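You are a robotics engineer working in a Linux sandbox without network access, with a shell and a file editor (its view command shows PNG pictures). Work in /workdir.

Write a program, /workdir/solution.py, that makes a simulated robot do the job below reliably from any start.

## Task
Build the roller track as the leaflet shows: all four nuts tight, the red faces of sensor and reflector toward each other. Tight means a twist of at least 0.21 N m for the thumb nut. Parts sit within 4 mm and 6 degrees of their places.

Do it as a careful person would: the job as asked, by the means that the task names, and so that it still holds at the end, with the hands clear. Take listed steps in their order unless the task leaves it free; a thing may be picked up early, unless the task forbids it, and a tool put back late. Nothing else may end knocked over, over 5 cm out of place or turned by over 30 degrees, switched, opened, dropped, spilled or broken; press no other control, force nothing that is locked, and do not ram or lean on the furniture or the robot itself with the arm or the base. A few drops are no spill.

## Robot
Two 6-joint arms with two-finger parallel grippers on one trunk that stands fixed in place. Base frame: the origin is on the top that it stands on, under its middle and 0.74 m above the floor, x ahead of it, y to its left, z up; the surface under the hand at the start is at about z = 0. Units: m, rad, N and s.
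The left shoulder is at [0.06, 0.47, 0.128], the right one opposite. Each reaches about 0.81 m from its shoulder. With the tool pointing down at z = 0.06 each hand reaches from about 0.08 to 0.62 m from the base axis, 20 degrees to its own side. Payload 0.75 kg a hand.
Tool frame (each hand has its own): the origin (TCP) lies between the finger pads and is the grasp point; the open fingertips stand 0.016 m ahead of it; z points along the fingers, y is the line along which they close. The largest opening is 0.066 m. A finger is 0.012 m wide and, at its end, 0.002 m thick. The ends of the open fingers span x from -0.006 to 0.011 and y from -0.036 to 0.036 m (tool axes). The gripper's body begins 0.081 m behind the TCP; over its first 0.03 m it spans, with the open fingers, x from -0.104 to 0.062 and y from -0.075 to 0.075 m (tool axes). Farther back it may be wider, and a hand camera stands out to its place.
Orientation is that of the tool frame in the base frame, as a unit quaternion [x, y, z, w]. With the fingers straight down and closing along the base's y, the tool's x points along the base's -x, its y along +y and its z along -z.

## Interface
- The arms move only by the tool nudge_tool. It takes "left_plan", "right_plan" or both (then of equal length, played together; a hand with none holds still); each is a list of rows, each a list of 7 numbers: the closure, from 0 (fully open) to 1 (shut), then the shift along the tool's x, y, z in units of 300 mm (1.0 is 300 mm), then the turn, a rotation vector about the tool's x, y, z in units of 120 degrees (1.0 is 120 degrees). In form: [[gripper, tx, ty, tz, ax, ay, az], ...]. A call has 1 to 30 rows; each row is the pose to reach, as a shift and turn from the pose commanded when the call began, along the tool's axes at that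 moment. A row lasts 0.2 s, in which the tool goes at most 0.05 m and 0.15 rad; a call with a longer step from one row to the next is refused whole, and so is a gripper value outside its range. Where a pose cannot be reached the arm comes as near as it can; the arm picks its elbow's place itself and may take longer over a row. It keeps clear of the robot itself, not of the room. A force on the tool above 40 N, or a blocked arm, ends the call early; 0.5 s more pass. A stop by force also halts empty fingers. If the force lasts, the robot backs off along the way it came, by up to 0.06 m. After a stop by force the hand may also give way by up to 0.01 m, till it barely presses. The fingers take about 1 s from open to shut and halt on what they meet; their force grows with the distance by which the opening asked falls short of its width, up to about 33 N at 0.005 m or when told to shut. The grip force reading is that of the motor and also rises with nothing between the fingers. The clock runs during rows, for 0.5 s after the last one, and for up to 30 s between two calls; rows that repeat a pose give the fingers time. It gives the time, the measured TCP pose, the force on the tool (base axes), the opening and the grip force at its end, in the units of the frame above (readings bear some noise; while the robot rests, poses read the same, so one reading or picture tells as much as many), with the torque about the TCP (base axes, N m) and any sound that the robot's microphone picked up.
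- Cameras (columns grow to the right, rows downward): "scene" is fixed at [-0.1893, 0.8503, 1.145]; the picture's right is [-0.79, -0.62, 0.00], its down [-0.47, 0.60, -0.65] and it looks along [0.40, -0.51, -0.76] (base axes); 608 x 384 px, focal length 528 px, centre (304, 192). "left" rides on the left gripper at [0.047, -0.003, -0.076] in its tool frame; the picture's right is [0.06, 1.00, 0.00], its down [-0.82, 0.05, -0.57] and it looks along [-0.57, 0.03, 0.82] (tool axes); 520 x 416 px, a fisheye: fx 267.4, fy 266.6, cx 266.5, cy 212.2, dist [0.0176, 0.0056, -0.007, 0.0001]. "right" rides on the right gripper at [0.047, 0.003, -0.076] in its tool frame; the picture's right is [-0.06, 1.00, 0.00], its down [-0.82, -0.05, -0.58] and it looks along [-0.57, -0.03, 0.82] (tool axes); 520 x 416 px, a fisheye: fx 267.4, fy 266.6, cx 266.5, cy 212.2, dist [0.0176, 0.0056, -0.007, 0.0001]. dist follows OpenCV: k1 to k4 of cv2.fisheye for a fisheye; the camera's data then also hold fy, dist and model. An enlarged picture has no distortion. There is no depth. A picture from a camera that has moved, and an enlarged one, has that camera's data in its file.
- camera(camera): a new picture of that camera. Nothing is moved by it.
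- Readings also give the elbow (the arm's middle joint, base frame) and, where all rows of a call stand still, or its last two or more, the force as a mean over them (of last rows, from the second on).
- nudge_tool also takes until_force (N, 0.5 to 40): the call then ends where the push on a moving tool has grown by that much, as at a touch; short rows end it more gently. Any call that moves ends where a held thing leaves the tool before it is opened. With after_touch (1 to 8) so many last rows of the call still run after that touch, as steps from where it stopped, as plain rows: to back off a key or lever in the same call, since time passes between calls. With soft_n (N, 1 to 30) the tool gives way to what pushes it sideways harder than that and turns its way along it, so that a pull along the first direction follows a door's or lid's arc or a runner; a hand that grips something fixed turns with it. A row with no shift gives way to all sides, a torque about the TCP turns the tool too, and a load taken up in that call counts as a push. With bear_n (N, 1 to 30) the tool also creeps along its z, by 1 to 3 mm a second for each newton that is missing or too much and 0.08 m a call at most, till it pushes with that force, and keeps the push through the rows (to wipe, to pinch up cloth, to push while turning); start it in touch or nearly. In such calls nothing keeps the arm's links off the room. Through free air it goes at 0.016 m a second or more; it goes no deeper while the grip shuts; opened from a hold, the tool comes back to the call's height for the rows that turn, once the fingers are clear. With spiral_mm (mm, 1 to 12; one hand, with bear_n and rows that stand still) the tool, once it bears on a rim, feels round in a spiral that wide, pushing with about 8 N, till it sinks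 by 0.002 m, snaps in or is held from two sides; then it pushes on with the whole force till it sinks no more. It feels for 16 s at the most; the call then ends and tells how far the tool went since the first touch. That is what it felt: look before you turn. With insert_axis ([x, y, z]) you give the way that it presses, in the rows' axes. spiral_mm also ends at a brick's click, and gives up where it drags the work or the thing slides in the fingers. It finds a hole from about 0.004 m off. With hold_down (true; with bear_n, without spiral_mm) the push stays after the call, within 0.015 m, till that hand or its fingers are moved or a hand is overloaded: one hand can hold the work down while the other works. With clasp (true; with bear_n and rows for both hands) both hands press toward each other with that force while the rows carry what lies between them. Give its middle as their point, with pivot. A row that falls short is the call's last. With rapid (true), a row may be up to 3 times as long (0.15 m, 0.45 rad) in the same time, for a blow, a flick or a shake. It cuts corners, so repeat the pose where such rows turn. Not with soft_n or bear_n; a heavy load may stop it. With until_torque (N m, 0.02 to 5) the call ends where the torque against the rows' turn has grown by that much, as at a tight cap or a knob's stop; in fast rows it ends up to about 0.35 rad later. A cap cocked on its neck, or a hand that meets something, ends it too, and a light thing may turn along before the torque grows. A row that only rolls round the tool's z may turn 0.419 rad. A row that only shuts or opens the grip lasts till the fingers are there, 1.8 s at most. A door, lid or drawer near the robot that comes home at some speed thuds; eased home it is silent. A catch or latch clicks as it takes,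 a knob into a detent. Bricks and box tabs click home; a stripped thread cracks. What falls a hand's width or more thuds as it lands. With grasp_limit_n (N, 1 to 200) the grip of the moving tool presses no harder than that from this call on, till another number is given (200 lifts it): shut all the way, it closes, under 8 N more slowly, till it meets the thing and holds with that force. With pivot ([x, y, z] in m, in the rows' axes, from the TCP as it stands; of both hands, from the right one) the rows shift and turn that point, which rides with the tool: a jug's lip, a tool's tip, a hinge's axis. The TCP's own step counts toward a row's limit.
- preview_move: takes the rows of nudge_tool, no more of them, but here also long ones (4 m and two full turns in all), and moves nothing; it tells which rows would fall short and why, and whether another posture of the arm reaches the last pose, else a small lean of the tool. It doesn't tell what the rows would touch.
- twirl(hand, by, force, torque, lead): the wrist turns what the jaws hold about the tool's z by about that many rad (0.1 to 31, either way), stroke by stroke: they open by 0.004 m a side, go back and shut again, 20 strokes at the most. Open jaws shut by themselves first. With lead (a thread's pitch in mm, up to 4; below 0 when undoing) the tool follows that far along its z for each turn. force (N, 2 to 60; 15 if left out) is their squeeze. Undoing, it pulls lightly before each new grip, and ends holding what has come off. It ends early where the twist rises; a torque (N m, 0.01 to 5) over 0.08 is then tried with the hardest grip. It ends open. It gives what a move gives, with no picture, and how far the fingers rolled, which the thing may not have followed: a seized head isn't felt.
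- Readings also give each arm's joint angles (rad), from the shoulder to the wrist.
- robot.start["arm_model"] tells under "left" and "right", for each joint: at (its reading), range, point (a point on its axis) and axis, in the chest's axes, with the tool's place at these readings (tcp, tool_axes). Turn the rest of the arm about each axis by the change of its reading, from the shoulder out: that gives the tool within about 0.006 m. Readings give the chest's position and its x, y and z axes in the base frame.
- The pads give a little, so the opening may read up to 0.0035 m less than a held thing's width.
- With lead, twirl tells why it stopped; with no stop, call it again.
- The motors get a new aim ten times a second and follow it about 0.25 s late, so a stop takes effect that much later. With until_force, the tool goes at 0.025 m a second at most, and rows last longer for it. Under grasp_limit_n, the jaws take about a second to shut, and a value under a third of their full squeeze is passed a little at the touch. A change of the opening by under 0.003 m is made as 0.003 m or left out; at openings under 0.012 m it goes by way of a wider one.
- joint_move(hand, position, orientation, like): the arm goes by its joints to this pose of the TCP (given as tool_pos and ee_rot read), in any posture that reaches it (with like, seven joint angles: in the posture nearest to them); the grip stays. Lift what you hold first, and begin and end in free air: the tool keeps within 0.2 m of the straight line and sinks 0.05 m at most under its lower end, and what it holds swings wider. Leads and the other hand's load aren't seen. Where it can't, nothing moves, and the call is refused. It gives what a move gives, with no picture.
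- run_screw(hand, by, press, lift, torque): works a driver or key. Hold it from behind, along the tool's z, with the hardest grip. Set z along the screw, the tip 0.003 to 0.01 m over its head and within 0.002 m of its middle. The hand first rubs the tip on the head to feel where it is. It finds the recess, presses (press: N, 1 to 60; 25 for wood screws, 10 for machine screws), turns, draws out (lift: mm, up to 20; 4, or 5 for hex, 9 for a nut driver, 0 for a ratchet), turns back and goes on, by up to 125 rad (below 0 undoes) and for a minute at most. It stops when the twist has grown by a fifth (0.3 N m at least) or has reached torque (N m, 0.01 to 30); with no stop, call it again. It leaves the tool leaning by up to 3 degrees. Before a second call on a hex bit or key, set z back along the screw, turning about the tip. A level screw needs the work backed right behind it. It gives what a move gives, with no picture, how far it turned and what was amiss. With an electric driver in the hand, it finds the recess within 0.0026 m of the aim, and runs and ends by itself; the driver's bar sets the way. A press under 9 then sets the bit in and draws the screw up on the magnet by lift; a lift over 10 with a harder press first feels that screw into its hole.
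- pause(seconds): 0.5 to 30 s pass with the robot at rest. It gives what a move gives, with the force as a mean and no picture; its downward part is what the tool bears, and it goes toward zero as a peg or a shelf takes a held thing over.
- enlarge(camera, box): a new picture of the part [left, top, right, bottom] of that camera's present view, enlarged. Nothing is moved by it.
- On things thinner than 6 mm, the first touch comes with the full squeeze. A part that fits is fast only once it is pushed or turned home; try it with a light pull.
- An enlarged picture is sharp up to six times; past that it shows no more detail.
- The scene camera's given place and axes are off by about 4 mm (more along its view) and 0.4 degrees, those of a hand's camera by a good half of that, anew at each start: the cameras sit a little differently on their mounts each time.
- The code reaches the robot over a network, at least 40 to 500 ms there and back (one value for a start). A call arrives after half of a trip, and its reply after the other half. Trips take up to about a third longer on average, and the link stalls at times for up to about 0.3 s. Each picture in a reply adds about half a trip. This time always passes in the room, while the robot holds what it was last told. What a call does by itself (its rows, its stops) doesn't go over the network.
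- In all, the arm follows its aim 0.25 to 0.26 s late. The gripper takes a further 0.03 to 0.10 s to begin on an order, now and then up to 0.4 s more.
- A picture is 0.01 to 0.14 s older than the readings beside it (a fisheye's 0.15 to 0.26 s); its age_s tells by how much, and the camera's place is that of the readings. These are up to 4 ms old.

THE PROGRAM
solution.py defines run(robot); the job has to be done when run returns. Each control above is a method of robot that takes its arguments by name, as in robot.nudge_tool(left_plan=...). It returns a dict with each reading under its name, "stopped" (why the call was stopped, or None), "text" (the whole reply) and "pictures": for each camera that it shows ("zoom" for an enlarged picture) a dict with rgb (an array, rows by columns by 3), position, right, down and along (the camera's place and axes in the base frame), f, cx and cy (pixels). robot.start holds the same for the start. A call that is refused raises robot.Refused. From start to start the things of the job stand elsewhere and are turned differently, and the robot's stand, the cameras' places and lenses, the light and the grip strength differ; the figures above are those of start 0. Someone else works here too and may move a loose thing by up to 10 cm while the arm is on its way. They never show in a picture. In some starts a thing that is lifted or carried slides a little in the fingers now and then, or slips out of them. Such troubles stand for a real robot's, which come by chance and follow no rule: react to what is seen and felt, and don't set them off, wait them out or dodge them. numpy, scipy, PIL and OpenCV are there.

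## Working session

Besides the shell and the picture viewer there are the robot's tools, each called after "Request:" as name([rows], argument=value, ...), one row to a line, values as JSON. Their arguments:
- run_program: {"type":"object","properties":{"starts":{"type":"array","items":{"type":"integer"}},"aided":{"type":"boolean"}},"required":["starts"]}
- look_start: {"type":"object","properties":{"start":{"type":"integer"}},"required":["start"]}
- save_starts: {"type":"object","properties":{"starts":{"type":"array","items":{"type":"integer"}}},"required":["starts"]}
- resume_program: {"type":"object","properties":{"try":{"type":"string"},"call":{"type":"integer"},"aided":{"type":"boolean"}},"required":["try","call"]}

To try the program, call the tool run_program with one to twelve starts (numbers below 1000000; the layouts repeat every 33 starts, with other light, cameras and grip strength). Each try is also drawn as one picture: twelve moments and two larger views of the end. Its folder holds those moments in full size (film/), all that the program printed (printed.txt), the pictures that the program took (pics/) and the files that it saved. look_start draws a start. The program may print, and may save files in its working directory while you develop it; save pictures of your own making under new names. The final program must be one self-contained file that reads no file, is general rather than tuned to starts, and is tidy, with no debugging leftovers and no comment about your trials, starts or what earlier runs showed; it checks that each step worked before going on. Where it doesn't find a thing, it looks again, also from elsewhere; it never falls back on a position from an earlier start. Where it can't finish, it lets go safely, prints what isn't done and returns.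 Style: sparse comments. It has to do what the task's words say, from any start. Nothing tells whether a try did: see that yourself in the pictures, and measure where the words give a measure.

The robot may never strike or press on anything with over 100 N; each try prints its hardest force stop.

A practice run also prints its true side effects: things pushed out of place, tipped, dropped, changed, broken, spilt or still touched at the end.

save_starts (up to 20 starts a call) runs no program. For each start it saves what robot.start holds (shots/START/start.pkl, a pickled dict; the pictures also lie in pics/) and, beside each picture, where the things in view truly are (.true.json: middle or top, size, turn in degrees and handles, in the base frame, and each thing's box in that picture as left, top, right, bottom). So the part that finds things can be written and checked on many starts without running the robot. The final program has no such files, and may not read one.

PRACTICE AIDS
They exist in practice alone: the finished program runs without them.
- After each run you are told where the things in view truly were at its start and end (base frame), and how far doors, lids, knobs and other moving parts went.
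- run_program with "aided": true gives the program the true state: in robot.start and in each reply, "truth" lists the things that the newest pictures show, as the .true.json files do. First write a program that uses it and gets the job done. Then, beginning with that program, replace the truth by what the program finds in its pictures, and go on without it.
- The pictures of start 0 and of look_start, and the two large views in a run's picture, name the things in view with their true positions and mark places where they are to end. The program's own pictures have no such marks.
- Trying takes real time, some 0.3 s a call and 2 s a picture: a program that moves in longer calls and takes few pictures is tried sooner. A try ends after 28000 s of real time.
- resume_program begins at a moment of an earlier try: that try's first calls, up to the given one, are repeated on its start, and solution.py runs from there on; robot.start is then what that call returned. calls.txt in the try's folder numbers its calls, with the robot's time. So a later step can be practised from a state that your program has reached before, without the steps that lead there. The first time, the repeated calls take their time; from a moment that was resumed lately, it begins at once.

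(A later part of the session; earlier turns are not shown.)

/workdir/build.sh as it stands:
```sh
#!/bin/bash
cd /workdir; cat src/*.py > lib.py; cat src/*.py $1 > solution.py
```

```bash
cd /workdir && wc -l src/* && ls runs | tail -8
```

```text
   286 src/a_base.py
   321 src/b_vision.py
   110 src/c_calib.py
   163 src/d_parts.py
   262 src/e_find.py
   398 src/f_plan.py
   563 src/g_job.py
  2103 total
028_start5
028_start7
028_start9
029_start25
030_start6
030_start7
031_start6
031_start7
```

```bash
cd /workdir && cat exp10.py && cat lg.py && cat mk.sh && cat cfg.py && cat devmain.py
```

```text
def topple(job,part,axis,sign):
    P=Planner(job.cell,job.arms,job.seats)
    for arm,grip,take in itertools.islice(P.takes(part,job.arms),10):
        if abs(grip.T[1,1])<.9: continue
        sp=Space(job.cell,arm,without=part)
        big=Part(part.kind,np.eye(4)); big.low=big.low-[0.01,.05,0]; big.high=big.high+[0.01,.05,0]
        for spot in P.spots(big,np.array([.2,.2*arm.side]),part)[:150]:
            for a in (0,PI):
                T=spot@rot_z(a)@shift(z=.045 if part.kind=="strip" else .022)@(rot_x(sign*(1.0 if part.kind=='strip' else .7)) if axis=='x' else rot_y(sign*.7))
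                qs=[arm.solve(shift(z=z)@T@grip.T,.1) for z in (0,.04,.09)]
                if all(q is not None and sp.clearance(q,.06)>.008 for q in qs):
                    job.take(Move(arm,part,grip,take,T,None,0)); job.travel(arm,shift(z=.09)@T@grip.T)
                    job.move(arm,arm.line(T@grip.T),rest=2); arm.grip(.06,8); arm.held=None; part.T=spot
                    job.move(arm,arm.line(shift(z=.09)@T@grip.T),free=False); return
    raise Failed('no topple')
def run(robot):
    import traceback
    job=start_job(robot,RESUME); job.survey()
    for kind,axis,sign in (('sensor','x',1),('end stop','x',1),('strip','x',1),('reflector','y',1),('rail','x',1),('sensor','y',-1),('reflector','x',-1)):
        try:
            if job.cell.missing(kind): continue
            part=min((p for p in job.cell.parts if p.kind==kind),key=lambda p:norm(p.middle-[.2,0,0]))
            if part.lie: continue
            note('#### topple',kind,axis); topple(job,part,axis,sign); job.lost=part; checkpoint(job); job.recover()
            part=job.cell.parts[-1]; part.faced=part.faced or job.read_face(part); checkpoint(job)
            if part.lie:
                moves=Planner(job.cell,job.arms,job.seats).handover(part); job.stand_up(*moves)
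                part=moves[1].part; note('stands',job.refine(part,job.scan(apply(part.T,part.points),1),.003))
        except Exception as e:
            note(traceback.format_exc()[-500:]); print(kind,repr(e))
            try: job.lost=getattr(e,'part',None); job.recover()
            except Exception as e: note(traceback.format_exc()[-500:]); break
    finish()
import sys,re
d,a,b=sys.argv[1],int(sys.argv[2]),int(sys.argv[3]); skip=sys.argv[4] if len(sys.argv)>4 else None
for l in open(f'runs/{d}/log.txt'):
    m=re.match(r'(\d+) ',l)
    if m and a<=int(m[1])<=b and not(skip and re.search(skip,l)): print(re.sub(r' +',' ',l.rstrip()).replace('[ ','[')[:125])
#!/bin/bash
# mk.sh STEPS [checkpoint]
cd /workdir; if [ -n "$2" ]; then R="'/workdir/runs/$2'"; else R=None; fi
echo "STEPS=$1; RESUME=$R" > cfg.py; ./build.sh "spy.py ${MAIN:-devmain.py} cfg.py"; python -c "import solution"
STEPS=1; RESUME=None
def run(robot):
    import traceback
    job=start_job(robot,RESUME)
    try:
        if not RESUME:
            job.survey(); note('parts',len(job.cell.parts))
        job.seats=job.seats[:STEPS] if STEPS>1 else job.seats
        job.build()
    except Exception as e:
        note(traceback.format_exc()[-700:]); print('EXC',repr(e))
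    try:
        for arm in job.arms: job.park(arm)
    except Exception as e: print('PARK',repr(e))
    print([s.name for s in job.seats if not s.done],sum('FAILED' in l for l in LOG))
    finish()
```

```bash
cd /workdir && cat src/a_base.py
```

```text
"""Builds the roller track: the arms calibrate themselves on the base plate, find the parts and fit them in order."""
import copy
import functools
import itertools

import cv2
import numpy as np
from scipy.optimize import nnls
from scipy.spatial.transform import Rotation

PI = np.pi
UP = np.array([0.0, 0.0, 1.0])


class Failed(Exception):
    """A step that could not be done."""


# ---------------------------------------------------------------- geometry

def pose(p=(0, 0, 0), R=None):
    T = np.eye(4)
    T[:3, 3] = p
    if R is not None:
        T[:3, :3] = R
    return T


def shift(x=0.0, y=0.0, z=0.0):
    return pose((x, y, z))


def rot_x(a):
    c, s = np.cos(a), np.sin(a)
    return np.array([[1, 0, 0, 0], [0, c, -s, 0], [0, s, c, 0], [0, 0, 0, 1.0]])


def rot_y(a):
    c, s = np.cos(a), np.sin(a)
    return np.array([[c, 0, s, 0], [0, 1, 0, 0], [-s, 0, c, 0], [0, 0, 0, 1.0]])


def rot_z(a):
    c, s = np.cos(a), np.sin(a)
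    return np.array([[c, -s, 0, 0], [s, c, 0, 0], [0, 0, 1, 0], [0, 0, 0, 1.0]])


def planar(x, y, z, yaw):
    return shift(x, y, z) @ rot_z(yaw)


def inv(T):
    R = T[:3, :3].T
    return pose(-R @ T[:3, 3], R)


def apply(T, P):
    return np.asarray(P) @ T[:3, :3].T + T[:3, 3]


def exp6(v):
    return pose(v[:3], cv2.Rodrigues(np.array(v[3:6], float))[0])


def log6(T):
    return np.r_[T[:3, 3], Rotation.from_matrix(T[:3, :3]).as_rotvec()]


def blend(A, B, t):
    return A @ exp6(log6(inv(A) @ B) * t)


def yaw_of(T):
    return np.arctan2(T[1, 0], T[0, 0])


def wrap(a, period=2 * PI):
    return (a + period / 2) % period - period / 2


def norm(v):
    return np.linalg.norm(v, axis=-1)


def unit(v):
    return v / (norm(v)[..., None] + 1e-12)


def lattice(low, high, step):
    return np.array(list(itertools.product(*[np.linspace(a, b, int((b - a) / step) + 2) for a, b, step in np.broadcast(low, high, step)])))


# -------------------------------------------------------------- kinematics

UPPER, CRANK, FORE, HAND, MAX_OPENING = 0.3, 0.05955, 0.3, 0.1998, 0.066
Q_LOW = np.array([-3.0, -1.7, 0.76, -2.0, 0.15, -2.95])
Q_HIGH = np.array([3.0, 1.2, 2.95, 2.0, 2.14, 2.95])


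def shoulder(side):
    return np.array([0.06, 0.47 * side, 0.128])


def forward(side, q):
    T = pose(shoulder(side)) @ rot_z(-side * q[0]) @ rot_y(q[1]) @ shift(CRANK, 0, UPPER) @ rot_y(q[2])
    return T @ shift(z=FORE) @ rot_z(-side * q[3]) @ rot_y(q[4]) @ rot_z(-side * q[5]) @ shift(z=HAND)


def inverse(side, T):
    w = T[:3, 3] - T[:3, 2] * HAND - shoulder(side)
    heading, r = np.arctan2(w[1], w[0]), np.hypot(w[0], w[1])
    upper, crank = np.hypot(UPPER, CRANK), np.arctan2(CRANK, UPPER)
    c = (w @ w - upper ** 2 - FORE ** 2) / (2 * upper * FORE)
    if abs(c) > 1:
        return None
    bend = np.arccos(c)
    q1 = np.arctan2(r, w[2]) - np.arctan2(FORE * np.sin(bend), upper + FORE * c) - crank
    M = (rot_z(heading) @ rot_y(q1 + bend + crank)).T @ pose(R=T[:3, :3])
    return np.array([-side * heading, q1, bend + crank, -side * np.arctan2(M[1, 2], M[0, 2]),
                     np.arccos(np.clip(M[2, 2], -1, 1)), -side * np.arctan2(M[2, 1], -M[2, 0])])


def jacobian(f, x, step=1e-5):
    y = f(x)
    return np.array([(f(x + step * e) - y) / step for e in np.eye(len(x))]).T


def friction(q):
    """Middle and half width of the band in which a joint's command may lie while the joint rests."""
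    lever = CRANK * np.cos(q[1]) + UPPER * np.sin(q[1]) + FORE * np.sin(q[1] + q[2]) + 0.06 * np.sin(q[1] + q[2] + q[4])
    return (np.array([0, 0.002 - 0.04 * lever, -0.009, 0, 0, 0]),
            np.array([0.003, 0.001 + 0.027 * lever, 0.007, 0.0025, 0.004, 0.003]))


class Arm:
    """One arm. Its poses are true poses: the readings corrected by the calibrated joint offsets."""

    def __init__(self, robot, name):
        self.robot, self.name = robot, name
        self.side = 1 if name == "left" else -1
        self.offsets = np.zeros(6)
        self.mount = np.zeros(6)
        self.closure = 0.0
        self.held = None
        self.bench = self.open_view = None
        self.sense = self.aim = None
        self.read(robot.start)
        self.relax()

    def read(self, reply):
        self.read_pose = pose(reply[self.name + "_tool_pos"], Rotation.from_quat(reply[self.name + "_ee_rot"]).as_matrix())
        q = np.delete(reply[self.name + "_joint angles"], 2)
        error = lambda x: log6(inv(self.read_pose) @ forward(self.side, x)) * [1, 1, 1, 0.15, 0.15, 0.15]
        J = jacobian(error, q)
        self.q = q - np.linalg.solve(J.T @ J + 0.03 * np.eye(6), J.T @ error(q))
        self.opening = reply[self.name + "_opening"]
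        self.force = np.array(reply[self.name + "_contact_force"])  # DEV
        self.twist = -self.read_pose[:3, 2] @ reply[self.name + "_moment"]

    @property
    def tool(self):
        return forward(self.side, self.q + self.offsets)

    def solve(self, T, margin=0.0):
        q = inverse(self.side, T)
        if q is None:
            return None
        q = q - self.offsets
        return q if np.all(q > Q_LOW + margin) and np.all(q < Q_HIGH - margin) else None

    def send(self, commands, opening=None, **options):
        """Plays joint commands as rows; steps too long for a row are divided."""
        if opening is not None:
            self.closure = float(np.clip(1 - opening / MAX_OPENING, 0, 1))
        rows, last = [], self.command
        for q in commands:
            q = np.clip(q, Q_LOW - 0.05, Q_HIGH + 0.04)
            step = log6(inv(forward(self.side, last)) @ forward(self.side, q))
            n = int(max(norm(step[:3]) / 0.046, norm(step[3:]) / 0.138)) + 1
            rows += [last + (q - last) * (i + 1) / n for i in range(n)]
            last = q
        for k in range(0, len(rows), 30):
            start = inv(forward(self.side, self.command))
            plan = [[self.closure, *(log6(start @ forward(self.side, q)) / ([0.3] * 3 + [2 * PI / 3] * 3)).tolist()] for q in rows[k:k + 30]]
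            try:
                reply = self.robot.nudge_tool(**{self.name + "_plan": plan}, **options)
            except self.robot.Refused as refusal:
                raise Failed("a move was refused: %s" % refusal)
            self.command = rows[k:k + 30][-1]
            self.read(reply)
            if reply["stopped"]:
                self.relax()
                return reply["stopped"]
        return None

    def follow(self, path, opening=None, free=True, rest=1, **options):
        """Runs through joint targets, leading each joint by its friction. With free, nothing is expected to be touched."""
        middle, band = friction(self.q)
        lead = np.clip((self.command - self.q - middle) / band, -1, 1)
        commands, last, before = [], self.q, self.q
        for q in path:
            turned = np.abs(q - last) > 0.0007
            lead = np.where(turned, np.sign(q - last), lead)
            last = np.where(turned, q, last)
            middle, band = friction(q)
            commands.append(last + middle + lead * band)
        commands += commands[-1:] * rest
        stopped = self.send(commands, opening, **options)
        if free and not stopped:
            middle, band = friction(self.q)
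            moved = np.abs(self.q - before) > 0.002
            slack = np.clip((self.command - self.q - middle) / band, -1, 1)
            self.command = self.q + middle + band * np.where(moved, lead, slack)
        return stopped

    def line(self, T, step=0.03):
        """Joint targets along the straight way to T, easing in and out."""
        start = self.tool
        way = log6(inv(start) @ T)
        n = int(max(norm(way[:3]) / step, norm(way[3:]) / 0.09) * 1.3) + 1
        return self.through([blend(start, T, ease((i + 1) / n)) for i in range(n)])

    def through(self, poses):
        path = [self.solve(T, -0.05) for T in poses]
        if any(q is None for q in path) or np.abs(np.diff(path + path[-1:], axis=0)).max() > 1:
            raise Failed("a pose is out of the %s arm's reach" % self.name)
        return path

    def sweep(self, q0, q1):
        """Joint targets from q0 to q1, evenly in the joints."""
        poses = [forward(self.side, q0 + (q1 - q0) * t) for t in np.linspace(0, 1, 5)]
        steps = np.array([log6(inv(a) @ b) for a, b in zip(poses, poses[1:])])
        n = int(4 * max(norm(steps[:, :3]).max() / 0.04, norm(steps[:, 3:]).max() / 0.125) * 1.25) + 1
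        return [q0 + (q1 - q0) * ease((i + 1) / n) for i in range(n)]

    def arc(self, T, grip, a, b):
        """Joint targets that turn a thing held at T clockwise about its upright axis, from the angle a to b."""
        n = int(abs(b - a) / 0.13 * 1.25) + 1
        return self.through([T @ rot_z(-a - (b - a) * ease((i + 1) / n)) @ grip for i in range(n)])

    def approach(self, T, point, lever):
        """Comes down to T with each joint turning one way only, so that its friction stays the same."""
        goal, above = self.through([T, shift(z=0.01) @ T])
        rise = above - goal
        self.sense = np.where(rise > 0, -1, 1)
        back = -self.sense * np.maximum(np.abs(rise), 0.008)
        stopped = self.follow([goal + k * back for k in (1.8, 1.8, 1.5, 1.2, 1.0)])
        self.aim = self.q
        for k in (0.5, 0.2, 0.0):
            stopped = stopped or self.creep(forward(self.side, goal + k * back + self.offsets), point, lever)
        return stopped

    def creep(self, T, point, lever):
        """Goes on toward T as the approach did. Most of all, it keeps a point of the tool and the yaw in line."""
        goal, = self.through([T])

        def error(q):
            tool = forward(self.side, q + self.offsets)
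            turn = log6(tool @ inv(T))[3:]
            return np.r_[apply(tool, point) * [1, 1, 0.35], turn * [0.05, 0.05, lever], 0.02 * q]
        J = jacobian(error, goal)
        change = self.sense * nnls(J * self.sense, J @ (goal - self.aim))[0]
        n = int(norm(T[:3, 3] - self.tool[:3, 3]) / 0.004) + 2
        stopped = self.send([self.command + change * min(1, (i + 1) / n) for i in range(n + 1)])
        self.aim = 0.4 * (self.aim + change) + 0.6 * self.q
        return stopped

    def grip(self, opening, rows=2):
        self.send([self.command] * rows, opening)

    def feel_down(self):
        """Presses lightly downward and feels round till the held thing sinks."""
        self.send([self.command] * 2, bear_n=6, spiral_mm=4, insert_axis=(-self.read_pose[2, :3]).tolist())
        self.relax()

    def relax(self):
        """Takes the command to lie amid the friction band, as after a control that moved the tool by itself."""
        self.command = self.q + friction(self.q)[0]


def ease(t):
    """Progress that speeds up in the first fifth of the time and slows down in the last."""
    if t < 0.2:
        return t * t / 0.32
    return 1 - (1 - t) ** 2 / 0.32 if t > 0.8 else (t - 0.1) / 0.8
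```

```bash
cd /workdir && sed -n 1,300p src/g_job.py
```

```text
# ------------------------------------------------------------------ the job

# How far below the mouth of its seat a part is checked on its way down, and the offsets (mm) with which it is tried.
LEVELS = {"rail": (0.007, 0.018, 0.04, 0.08), "strip": (0.007, 0.017, 0.08), "roller": (0.007, 0.017, 0.08), "brake roller": (0.007, 0.017, 0.08),
          "nut": (0.005,), "end stop": (0.007, 0.08), "sensor": (0.007, 0.08), "reflector": (0.007, 0.08)}
TRIES = ((0, 0), (0, 0), (0, 0), (1.2, 0), (-1.2, 0), (0, 0), (2.4, 0), (-2.4, 0), (0, 1.1), (0, -1.1), (1.2, 0), (-1.2, 0), (3.6, 0), (-3.6, 0), (2.4, 0), (-2.4, 0))
TIGHT, SNUG = 0.36, 0.16


class Lost(Failed):
    """A part is not where it was taken to be."""

    def __init__(self, part, why="is not where it should be"):
        super().__init__("the %s %s" % (part.kind, why))
        self.part = part


def note(*words):
    pass


class Job:
    def __init__(self, robot):
        self.robot = robot
        self.arms = [Arm(robot, "left"), Arm(robot, "right")]
        self.calibration = Calibration(self.arms)
        self.seats = seats()
        self.cell = self.taken = self.current = self.lost = None
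        self.ghosts = []
        self.rng = np.random.default_rng(0)

    # ---- moving and looking

    def other(self, arm):
        return self.arms[arm is self.arms[0]]

    def space(self, arm, without=None):
        return Space(self.cell, arm, self.other(arm), arm.held[0] if arm.held else without)

    def move(self, arm, path, opening=None, **options):
        stopped = arm.follow(path, opening, **options)
        if stopped:
            raise Failed("the %s arm was stopped: %s" % (arm.name, stopped))

    def travel(self, arm, T, opening=None):
        """Goes to T through free air."""
        goal = arm.solve(T)
        load = apply(inv(arm.held[1]), arm.held[0].points) if arm.held else None
        route = None if goal is None else self.space(arm).route(arm.q, goal, max(arm.opening, opening or 0), load)
        if route is None:
            raise Failed("there is no free way for the %s arm" % arm.name)
        path = [q for a, b in zip([arm.q] + route, route) for q in arm.sweep(a, b)]
        self.move(arm, path, opening, rest=2)

    def park(self, arm):
        T = hover(0.3, 0.45 * arm.side, 0.26)
        if norm(arm.tool[:3, 3] - T[:3, 3]) > 0.03:
            self.travel(arm, T)

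    def withdraw(self, arm):
        """Lifts the hand with its load straight up, as far as it is among things."""
        points = apply(inv(arm.held[1]), arm.held[0].points) if arm.held else TIP[None]
        inward = unit((shoulder(arm.side) - arm.tool[:3, 3]) * [1, 1, 0])
        for _ in range(8):
            goals = [pose(0.02 * UP + pull * inward) @ arm.tool for pull in (0, 0.008, 0.02, -0.015)]
            goals = [T for T in goals if arm.solve(T) is not None]
            if apply(arm.tool, points)[:, 2].min() > CRUISE - 0.01 or not goals:
                break
            arm.follow(arm.line(goals[0], 0.01), free=False)

    def nearest(self, point):
        return min(self.arms, key=lambda arm: norm(shoulder(arm.side) - point))

    def look(self, arm):
        return View(arm, self.robot.camera(camera=arm.name)["pictures"][arm.name])

    def look_from(self, arm, poses):
        """A view from the first of the poses that the arm can get to, or None."""
        space = self.space(arm)
        for T in poses:
            q = arm.solve(T, 0.03)
            if q is not None and space.clearance(q, MAX_OPENING) > 0.015 and space.route(arm.q, q, MAX_OPENING):
                self.travel(arm, T, MAX_OPENING)
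                return self.look(arm)
        return None

    def scan(self, points, count, earlier=()):
        """Up to count new views, each from where it shows most of the points that are not well seen yet."""
        boxes = self.cell.leaflet_boxes() + [box for part in self.cell.parts if part.fitted for box in part.boxes()]
        views, last = [], None
        for _ in range(count):
            need = np.prod([1 - 0.8 * showing(view, view.tool, points, boxes) for view in [*earlier, *views]] + [np.ones(len(points))], axis=0)
            options = []
            for point, arm in itertools.product(self.rng.choice(points, 120, p=need / need.sum()), self.arms):
                heading = np.arctan2(*(point - shoulder(arm.side))[1::-1])
                turn, tilt, distance = self.rng.uniform((-1.8, -0.25, 0.2), (1.8, 0.6, 0.36))
                T = hover(*point, heading + turn, tilt) @ pose(-CAMERA - distance * np.array([-0.15, 0, 1]))
                if T[2, 3] > 0.13 and arm.solve(T, 0.03) is not None:
                    options.append((need @ showing(arm.open_view, T, points, boxes) * (1.4 if arm is last else 1), arm, T))
            options.sort(key=lambda option: -option[0])
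            for arm in dict.fromkeys(arm for _, arm, _ in options):
                self.park(self.other(arm))
                view = self.look_from(arm, [T for _, other, T in options if other is arm][:40])
                if view:
                    views, last = views + [view], arm
                    break
        return views

    # ---- getting to know the cell

    def find_plate(self):
        views = [View(arm, self.robot.start["pictures"][arm.name]) for arm in self.arms]
        for x, y in ((0.31, 0.14), (0.3, 0.25), (0.25, 0.15)):
            for arm in self.arms:
                self.move(arm, arm.sweep(arm.q, arm.solve(hover(x, y * arm.side, 0.27))), MAX_OPENING, rest=2)
                arm.open_view = self.look(arm)
                views.append(arm.open_view)
                arm.bench = bench_colour([view.rgb for view in views if view.arm is arm])
            for view in views[:-5:-1]:
                self.calibration.add(view)
            if self.calibration.records:
                return views
        raise Failed("the base plate was not found")

    def calibrate(self, arm):
        """Views of the plate from many postures."""
        views, s = [], arm.side
        for dx, dy, z, yaw, tilt in ((-0.03, 0.1, 0.2, -90, 8), (0.015, 0.1, 0.14, -130, 0), (-0.07, 0.06, 0.14, -45, 0),
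                                     (-0.05, 0.05, 0.15, 30, 0), (-0.12, 0.1, 0.2, 0, -10), (-0.02, 0.08, 0.17, -20, 20)):
            x, y = self.calibration.x[:2]
            view = self.look_from(arm, [hover(x + dx, y - 0.03 + s * (dy + extra), z, np.radians(yaw) * s, np.radians(tilt))
                                        for extra in np.arange(0, 0.4, 0.02)])
            if view:
                self.calibration.add(view)
                views.append(view)
        return views

    def overview(self, arm):
        """Views of the arm's half of the bench."""
        x, y = self.calibration.x[:2]
        views = []
        for dx, dy, z, tilt in ((-0.17, 0.17, 0.27, 0), (0, 0.2, 0.27, 0), (0.11, 0.22, 0.31, 10), (0.14, 0.42, 0.3, 8), (0, 0.42, 0.28, 0), (-0.14, 0.42, 0.28, 0)):
            shifts = [d for e in np.arange(0, 0.4, 0.02) for d in ((0, e), (e, 0), (-e, 0))]
            views.append(self.look_from(arm, [hover(max(x + dx, 0.17) + ex, y + arm.side * (dy + ey), z, 0, np.radians(tilt)) for ex, ey in shifts]))
        self.park(arm)
        return [view for view in views if view]

    def survey(self):
        views = self.find_plate()
        self.cell = Cell(self.calibration.plate)
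        self.cell.leaflet = shift(self.cell.plate[0, 3] + 0.11, self.cell.plate[1, 3] - 0.05)
        self.park(self.arms[1])
        for arm in self.arms:
            views += self.calibrate(arm) + self.overview(arm)
        for view in views:
            view.update()
        self.cell = Cell(self.calibration.plate)
        self.cell.find_furniture(views)
        self.locate(views)
        if any(map(self.cell.missing, COUNTS)):
            self.locate(views + self.scan(self.ground(), 8, views))
        self.cell.find_clutter()

    def ground(self):
        """Points all over the bench where a loose part may lie."""
        return self.cell.grid.at(0.02)[::9, ::9][self.cell.open_ground()[::9, ::9] > 0.5]

    def candidates(self, kind, views, mask, toppled):
        found = [part for lie in (lies(kind) if toppled else [0]) for part in self.cell.detect(kind, lie, views, self.cell.missing(kind), mask)]
        note("  candidates", kind, *["%d:%.2f(%.3f,%.3f)" % (p.lie, p.belief, *p.middle[:2]) for p in sorted(found, key=lambda p: -p.belief)[:6]])
        return distinct(found, self.cell.parts, DOUBTFUL)

    def locate(self, views, again=False):
        """Adds the missing parts that the views show. Doubtful ones, and all that are found again, get a close look first."""
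        cell = self.cell
        for kind in filter(cell.missing, COUNTS):
            for part in self.candidates(kind, views, cell.open_ground(), again)[:cell.missing(kind) + 2]:
                if cell.missing(kind) and not any(part.overlaps(other) for other in cell.parts + self.ghosts):
                    seen, close = [part], []
                    if again or part.belief < SURE:
                        close = self.scan(apply(part.T, part.points), 2)
                        seen = self.candidates(kind, close, cell.footprint(part.boxes(), 0.025) * cell.open_ground(), again) if close else seen
                    if seen and seen[0].belief > LIKELY:
                        part = seen[0]
                        part.faced, part.refound = part.faced or face(part, views + close), again
                        cell.parts.append(part)
                        note("found", part.kind, part.lie, np.round(part.middle, 3), round(part.belief, 2))
                    else:
                        self.ghosts.append(part)

    def search(self, kind, place=None):
        """Looks for a missing part: first round the place where it was, then all over the bench."""
        views, ground, self.ghosts = [], self.ground(), []
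        rounds = [(ground, 7), (ground, 7)]
        if place is not None:
            rounds[:0] = [(ground[norm((ground - place)[:, :2]) < radius], 2) for radius in (0.13, 0.22)]
        for points, count in rounds:
            if self.cell.missing(kind) and len(points):
                views += self.scan(points, count, views)
                self.locate(views, again=True)

    # ---- taking and setting down

    def fit(self, part, views, prior):
        starts = [part.T @ rot_z(a) for a in (np.arange(4) * PI / 12 if part.kind == "nut" else [0.0])]
        fits = [Fit(views, part.edges, T, prior + wobble(views[-1], T), (9, 6, 4, 2.5), self.cell.boxes(part)) for T in starts]
        return max(fits, key=lambda fit: fit.merit)

    def refine(self, part, views, distance):
        """Updates the pose of a part at rest from views. False if the last one doesn't show it there."""
        fit = self.fit(part, views[-1:], resting(part, distance, min(0.15, distance / part.high[0])))
        note("refine", part.kind, fit.seen, round(fit.score, 2), round(part.evidence(fit), 2), np.round(log6(inv(part.T) @ fit.T) * 1e3, 1))
        if max(part.evidence(fit), fit.score) < (0.25 if part.refound else 0.4) or fit.support < 6:
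            return False
        part.T = fit.T
        if len(views) > 1:
            part.T = self.fit(part, views, resting(part, 0.003, 0.02)).T
            note("  joint", np.round(log6(inv(fit.T) @ part.T) * 1e3, 1), round(part.T[2, 3] * 1e3, 1))
        return True

    def read_face(self, part):
        """Looks at a part from the side to tell which way it faces."""
        arm = self.nearest(part.middle)
        self.park(self.other(arm))
        for distance, sides in ((0.07, (-1, 1)), (0.1, (1, -1)), (0.13, (-1, 1))):
            poses = [planar(*part.T[:2, 3], 0, yaw_of(part.T) + side * PI / 2 + turn) @ hover(-distance - part.lie * 0.02, 0, z, 0, tilt)
                     for tilt in (0, 0.3, 0.6) for turn in (0, 0.6, -0.6) for side in sides for z in (0.13 - 0.03 * (part.lie > 0), 0.17)]
            view = self.look_from(arm, poses)
            if view and self.refine(part, [view], 0.003) and face(part, [view]):
                return True
        return False

    def way_to(self, arm, part, grip):
        way = reach(self.space(arm, part), part, part.T, grip, leans=LEANS + (0.35, -0.35) * part.round)
        if way is None:
            raise Failed("the %s can't be gripped as planned" % part.kind)
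        return way

    def take(self, move):
        arm, part, grip = move.arm, move.part, move.grip
        self.current = move
        self.park(self.other(arm))
        # A long part is first seen from over its near end, which fixes both its place and its height.
        back = unit(move.take.top[:3, 0] * [1, 1, 0]) * max(0, grip.load[:, 0].max() - 0.06)
        views = [self.look_from(arm, [pose(k * (back + 0.3 * norm(back) * UP)) @ move.take.top for k in (1, 0.7, 0.4)]) if norm(back) > 0 else None]
        if views[0] is None:
            self.travel(arm, move.take.top, MAX_OPENING)
            views = [self.look(arm)]
        if not self.refine(part, views, 0.003):
            raise Lost(part)
        way = self.way_to(arm, part, grip)
        if norm((way.top - arm.tool)[:3, 3]) > 0.01:
            self.travel(arm, way.top)
        self.move(arm, arm.line(shift(z=way.rise) @ way.T), way.opening + 0.012, rest=2)
        if not self.refine(part, (views if part.size[0] > 0.15 else []) + [self.look(arm)], 0.0015):
            raise Lost(part)
        part.tried.append((arm, grip))
        way = move.take = self.way_to(arm, part, grip)
        self.move(arm, arm.line(shift(z=way.rise - 0.004) @ way.T), way.opening, rest=2)
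        self.move(arm, arm.line(way.T, 0.015), rest=2)
        error = log6(inv(way.T) @ arm.tool)
        arm.grip(0.0)
        note("grip", np.round(error * 1e3, 1), np.round(log6(inv(way.T) @ arm.tool) * 1e3, 1), arm.opening)
        if not grip.holds(arm.opening):
            self.let_go(arm, way)
            raise Lost(part)
        self.taken, move.origin = grip.T @ exp6(error * [1, 0, 1, 0, 1, 0]), part.T
        arm.held = part, self.taken
        self.move(arm, arm.line(shift(z=way.rise) @ way.T, 0.02))
        self.move(arm, arm.line(way.top), rest=2)
        self.in_hand(arm)

    def let_go(self, arm, way):
        arm.grip(way.opening)
        arm.held = None
        self.move(arm, arm.line(shift(z=way.rise) @ arm.tool, 0.02), free=False)
        self.move(arm, arm.line(way.top), MAX_OPENING, rest=2)

    def in_hand(self, arm):
        """Measures how the part lies in the fingers."""
        if not self.current.grip.holds(arm.opening):
            raise Failed("the %s has slipped" % arm.held[0].kind)
        (part, held), view = arm.held, self.look(arm)
        fit, slid = in_fingers(part, self.taken, view, held)
        note("in hand", part.kind, fit.seen, round(fit.score, 2), "SLID" * slid, np.round(log6(self.taken @ inv(view.tool) @ fit.T) * 1e3, 1))
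        if fit.score > 0.3:
            arm.held = part, inv(fit.T) @ view.tool
            self.taken = arm.held[1] if slid else self.taken
        part.T = view.tool @ inv(arm.held[1])
        return view

    def carry(self, move, way):
        """Brings the part over a place."""
        arm = move.arm
        T = way.top @ inv(move.grip.T) @ arm.held[1]
        self.travel(arm, T if arm.solve(T, 0.02) is not None and move.seat else way.top)

    def put_down(self, move, T, way):
        """Sets the held part on the bench at T."""
        arm, part = move.arm, move.part
```

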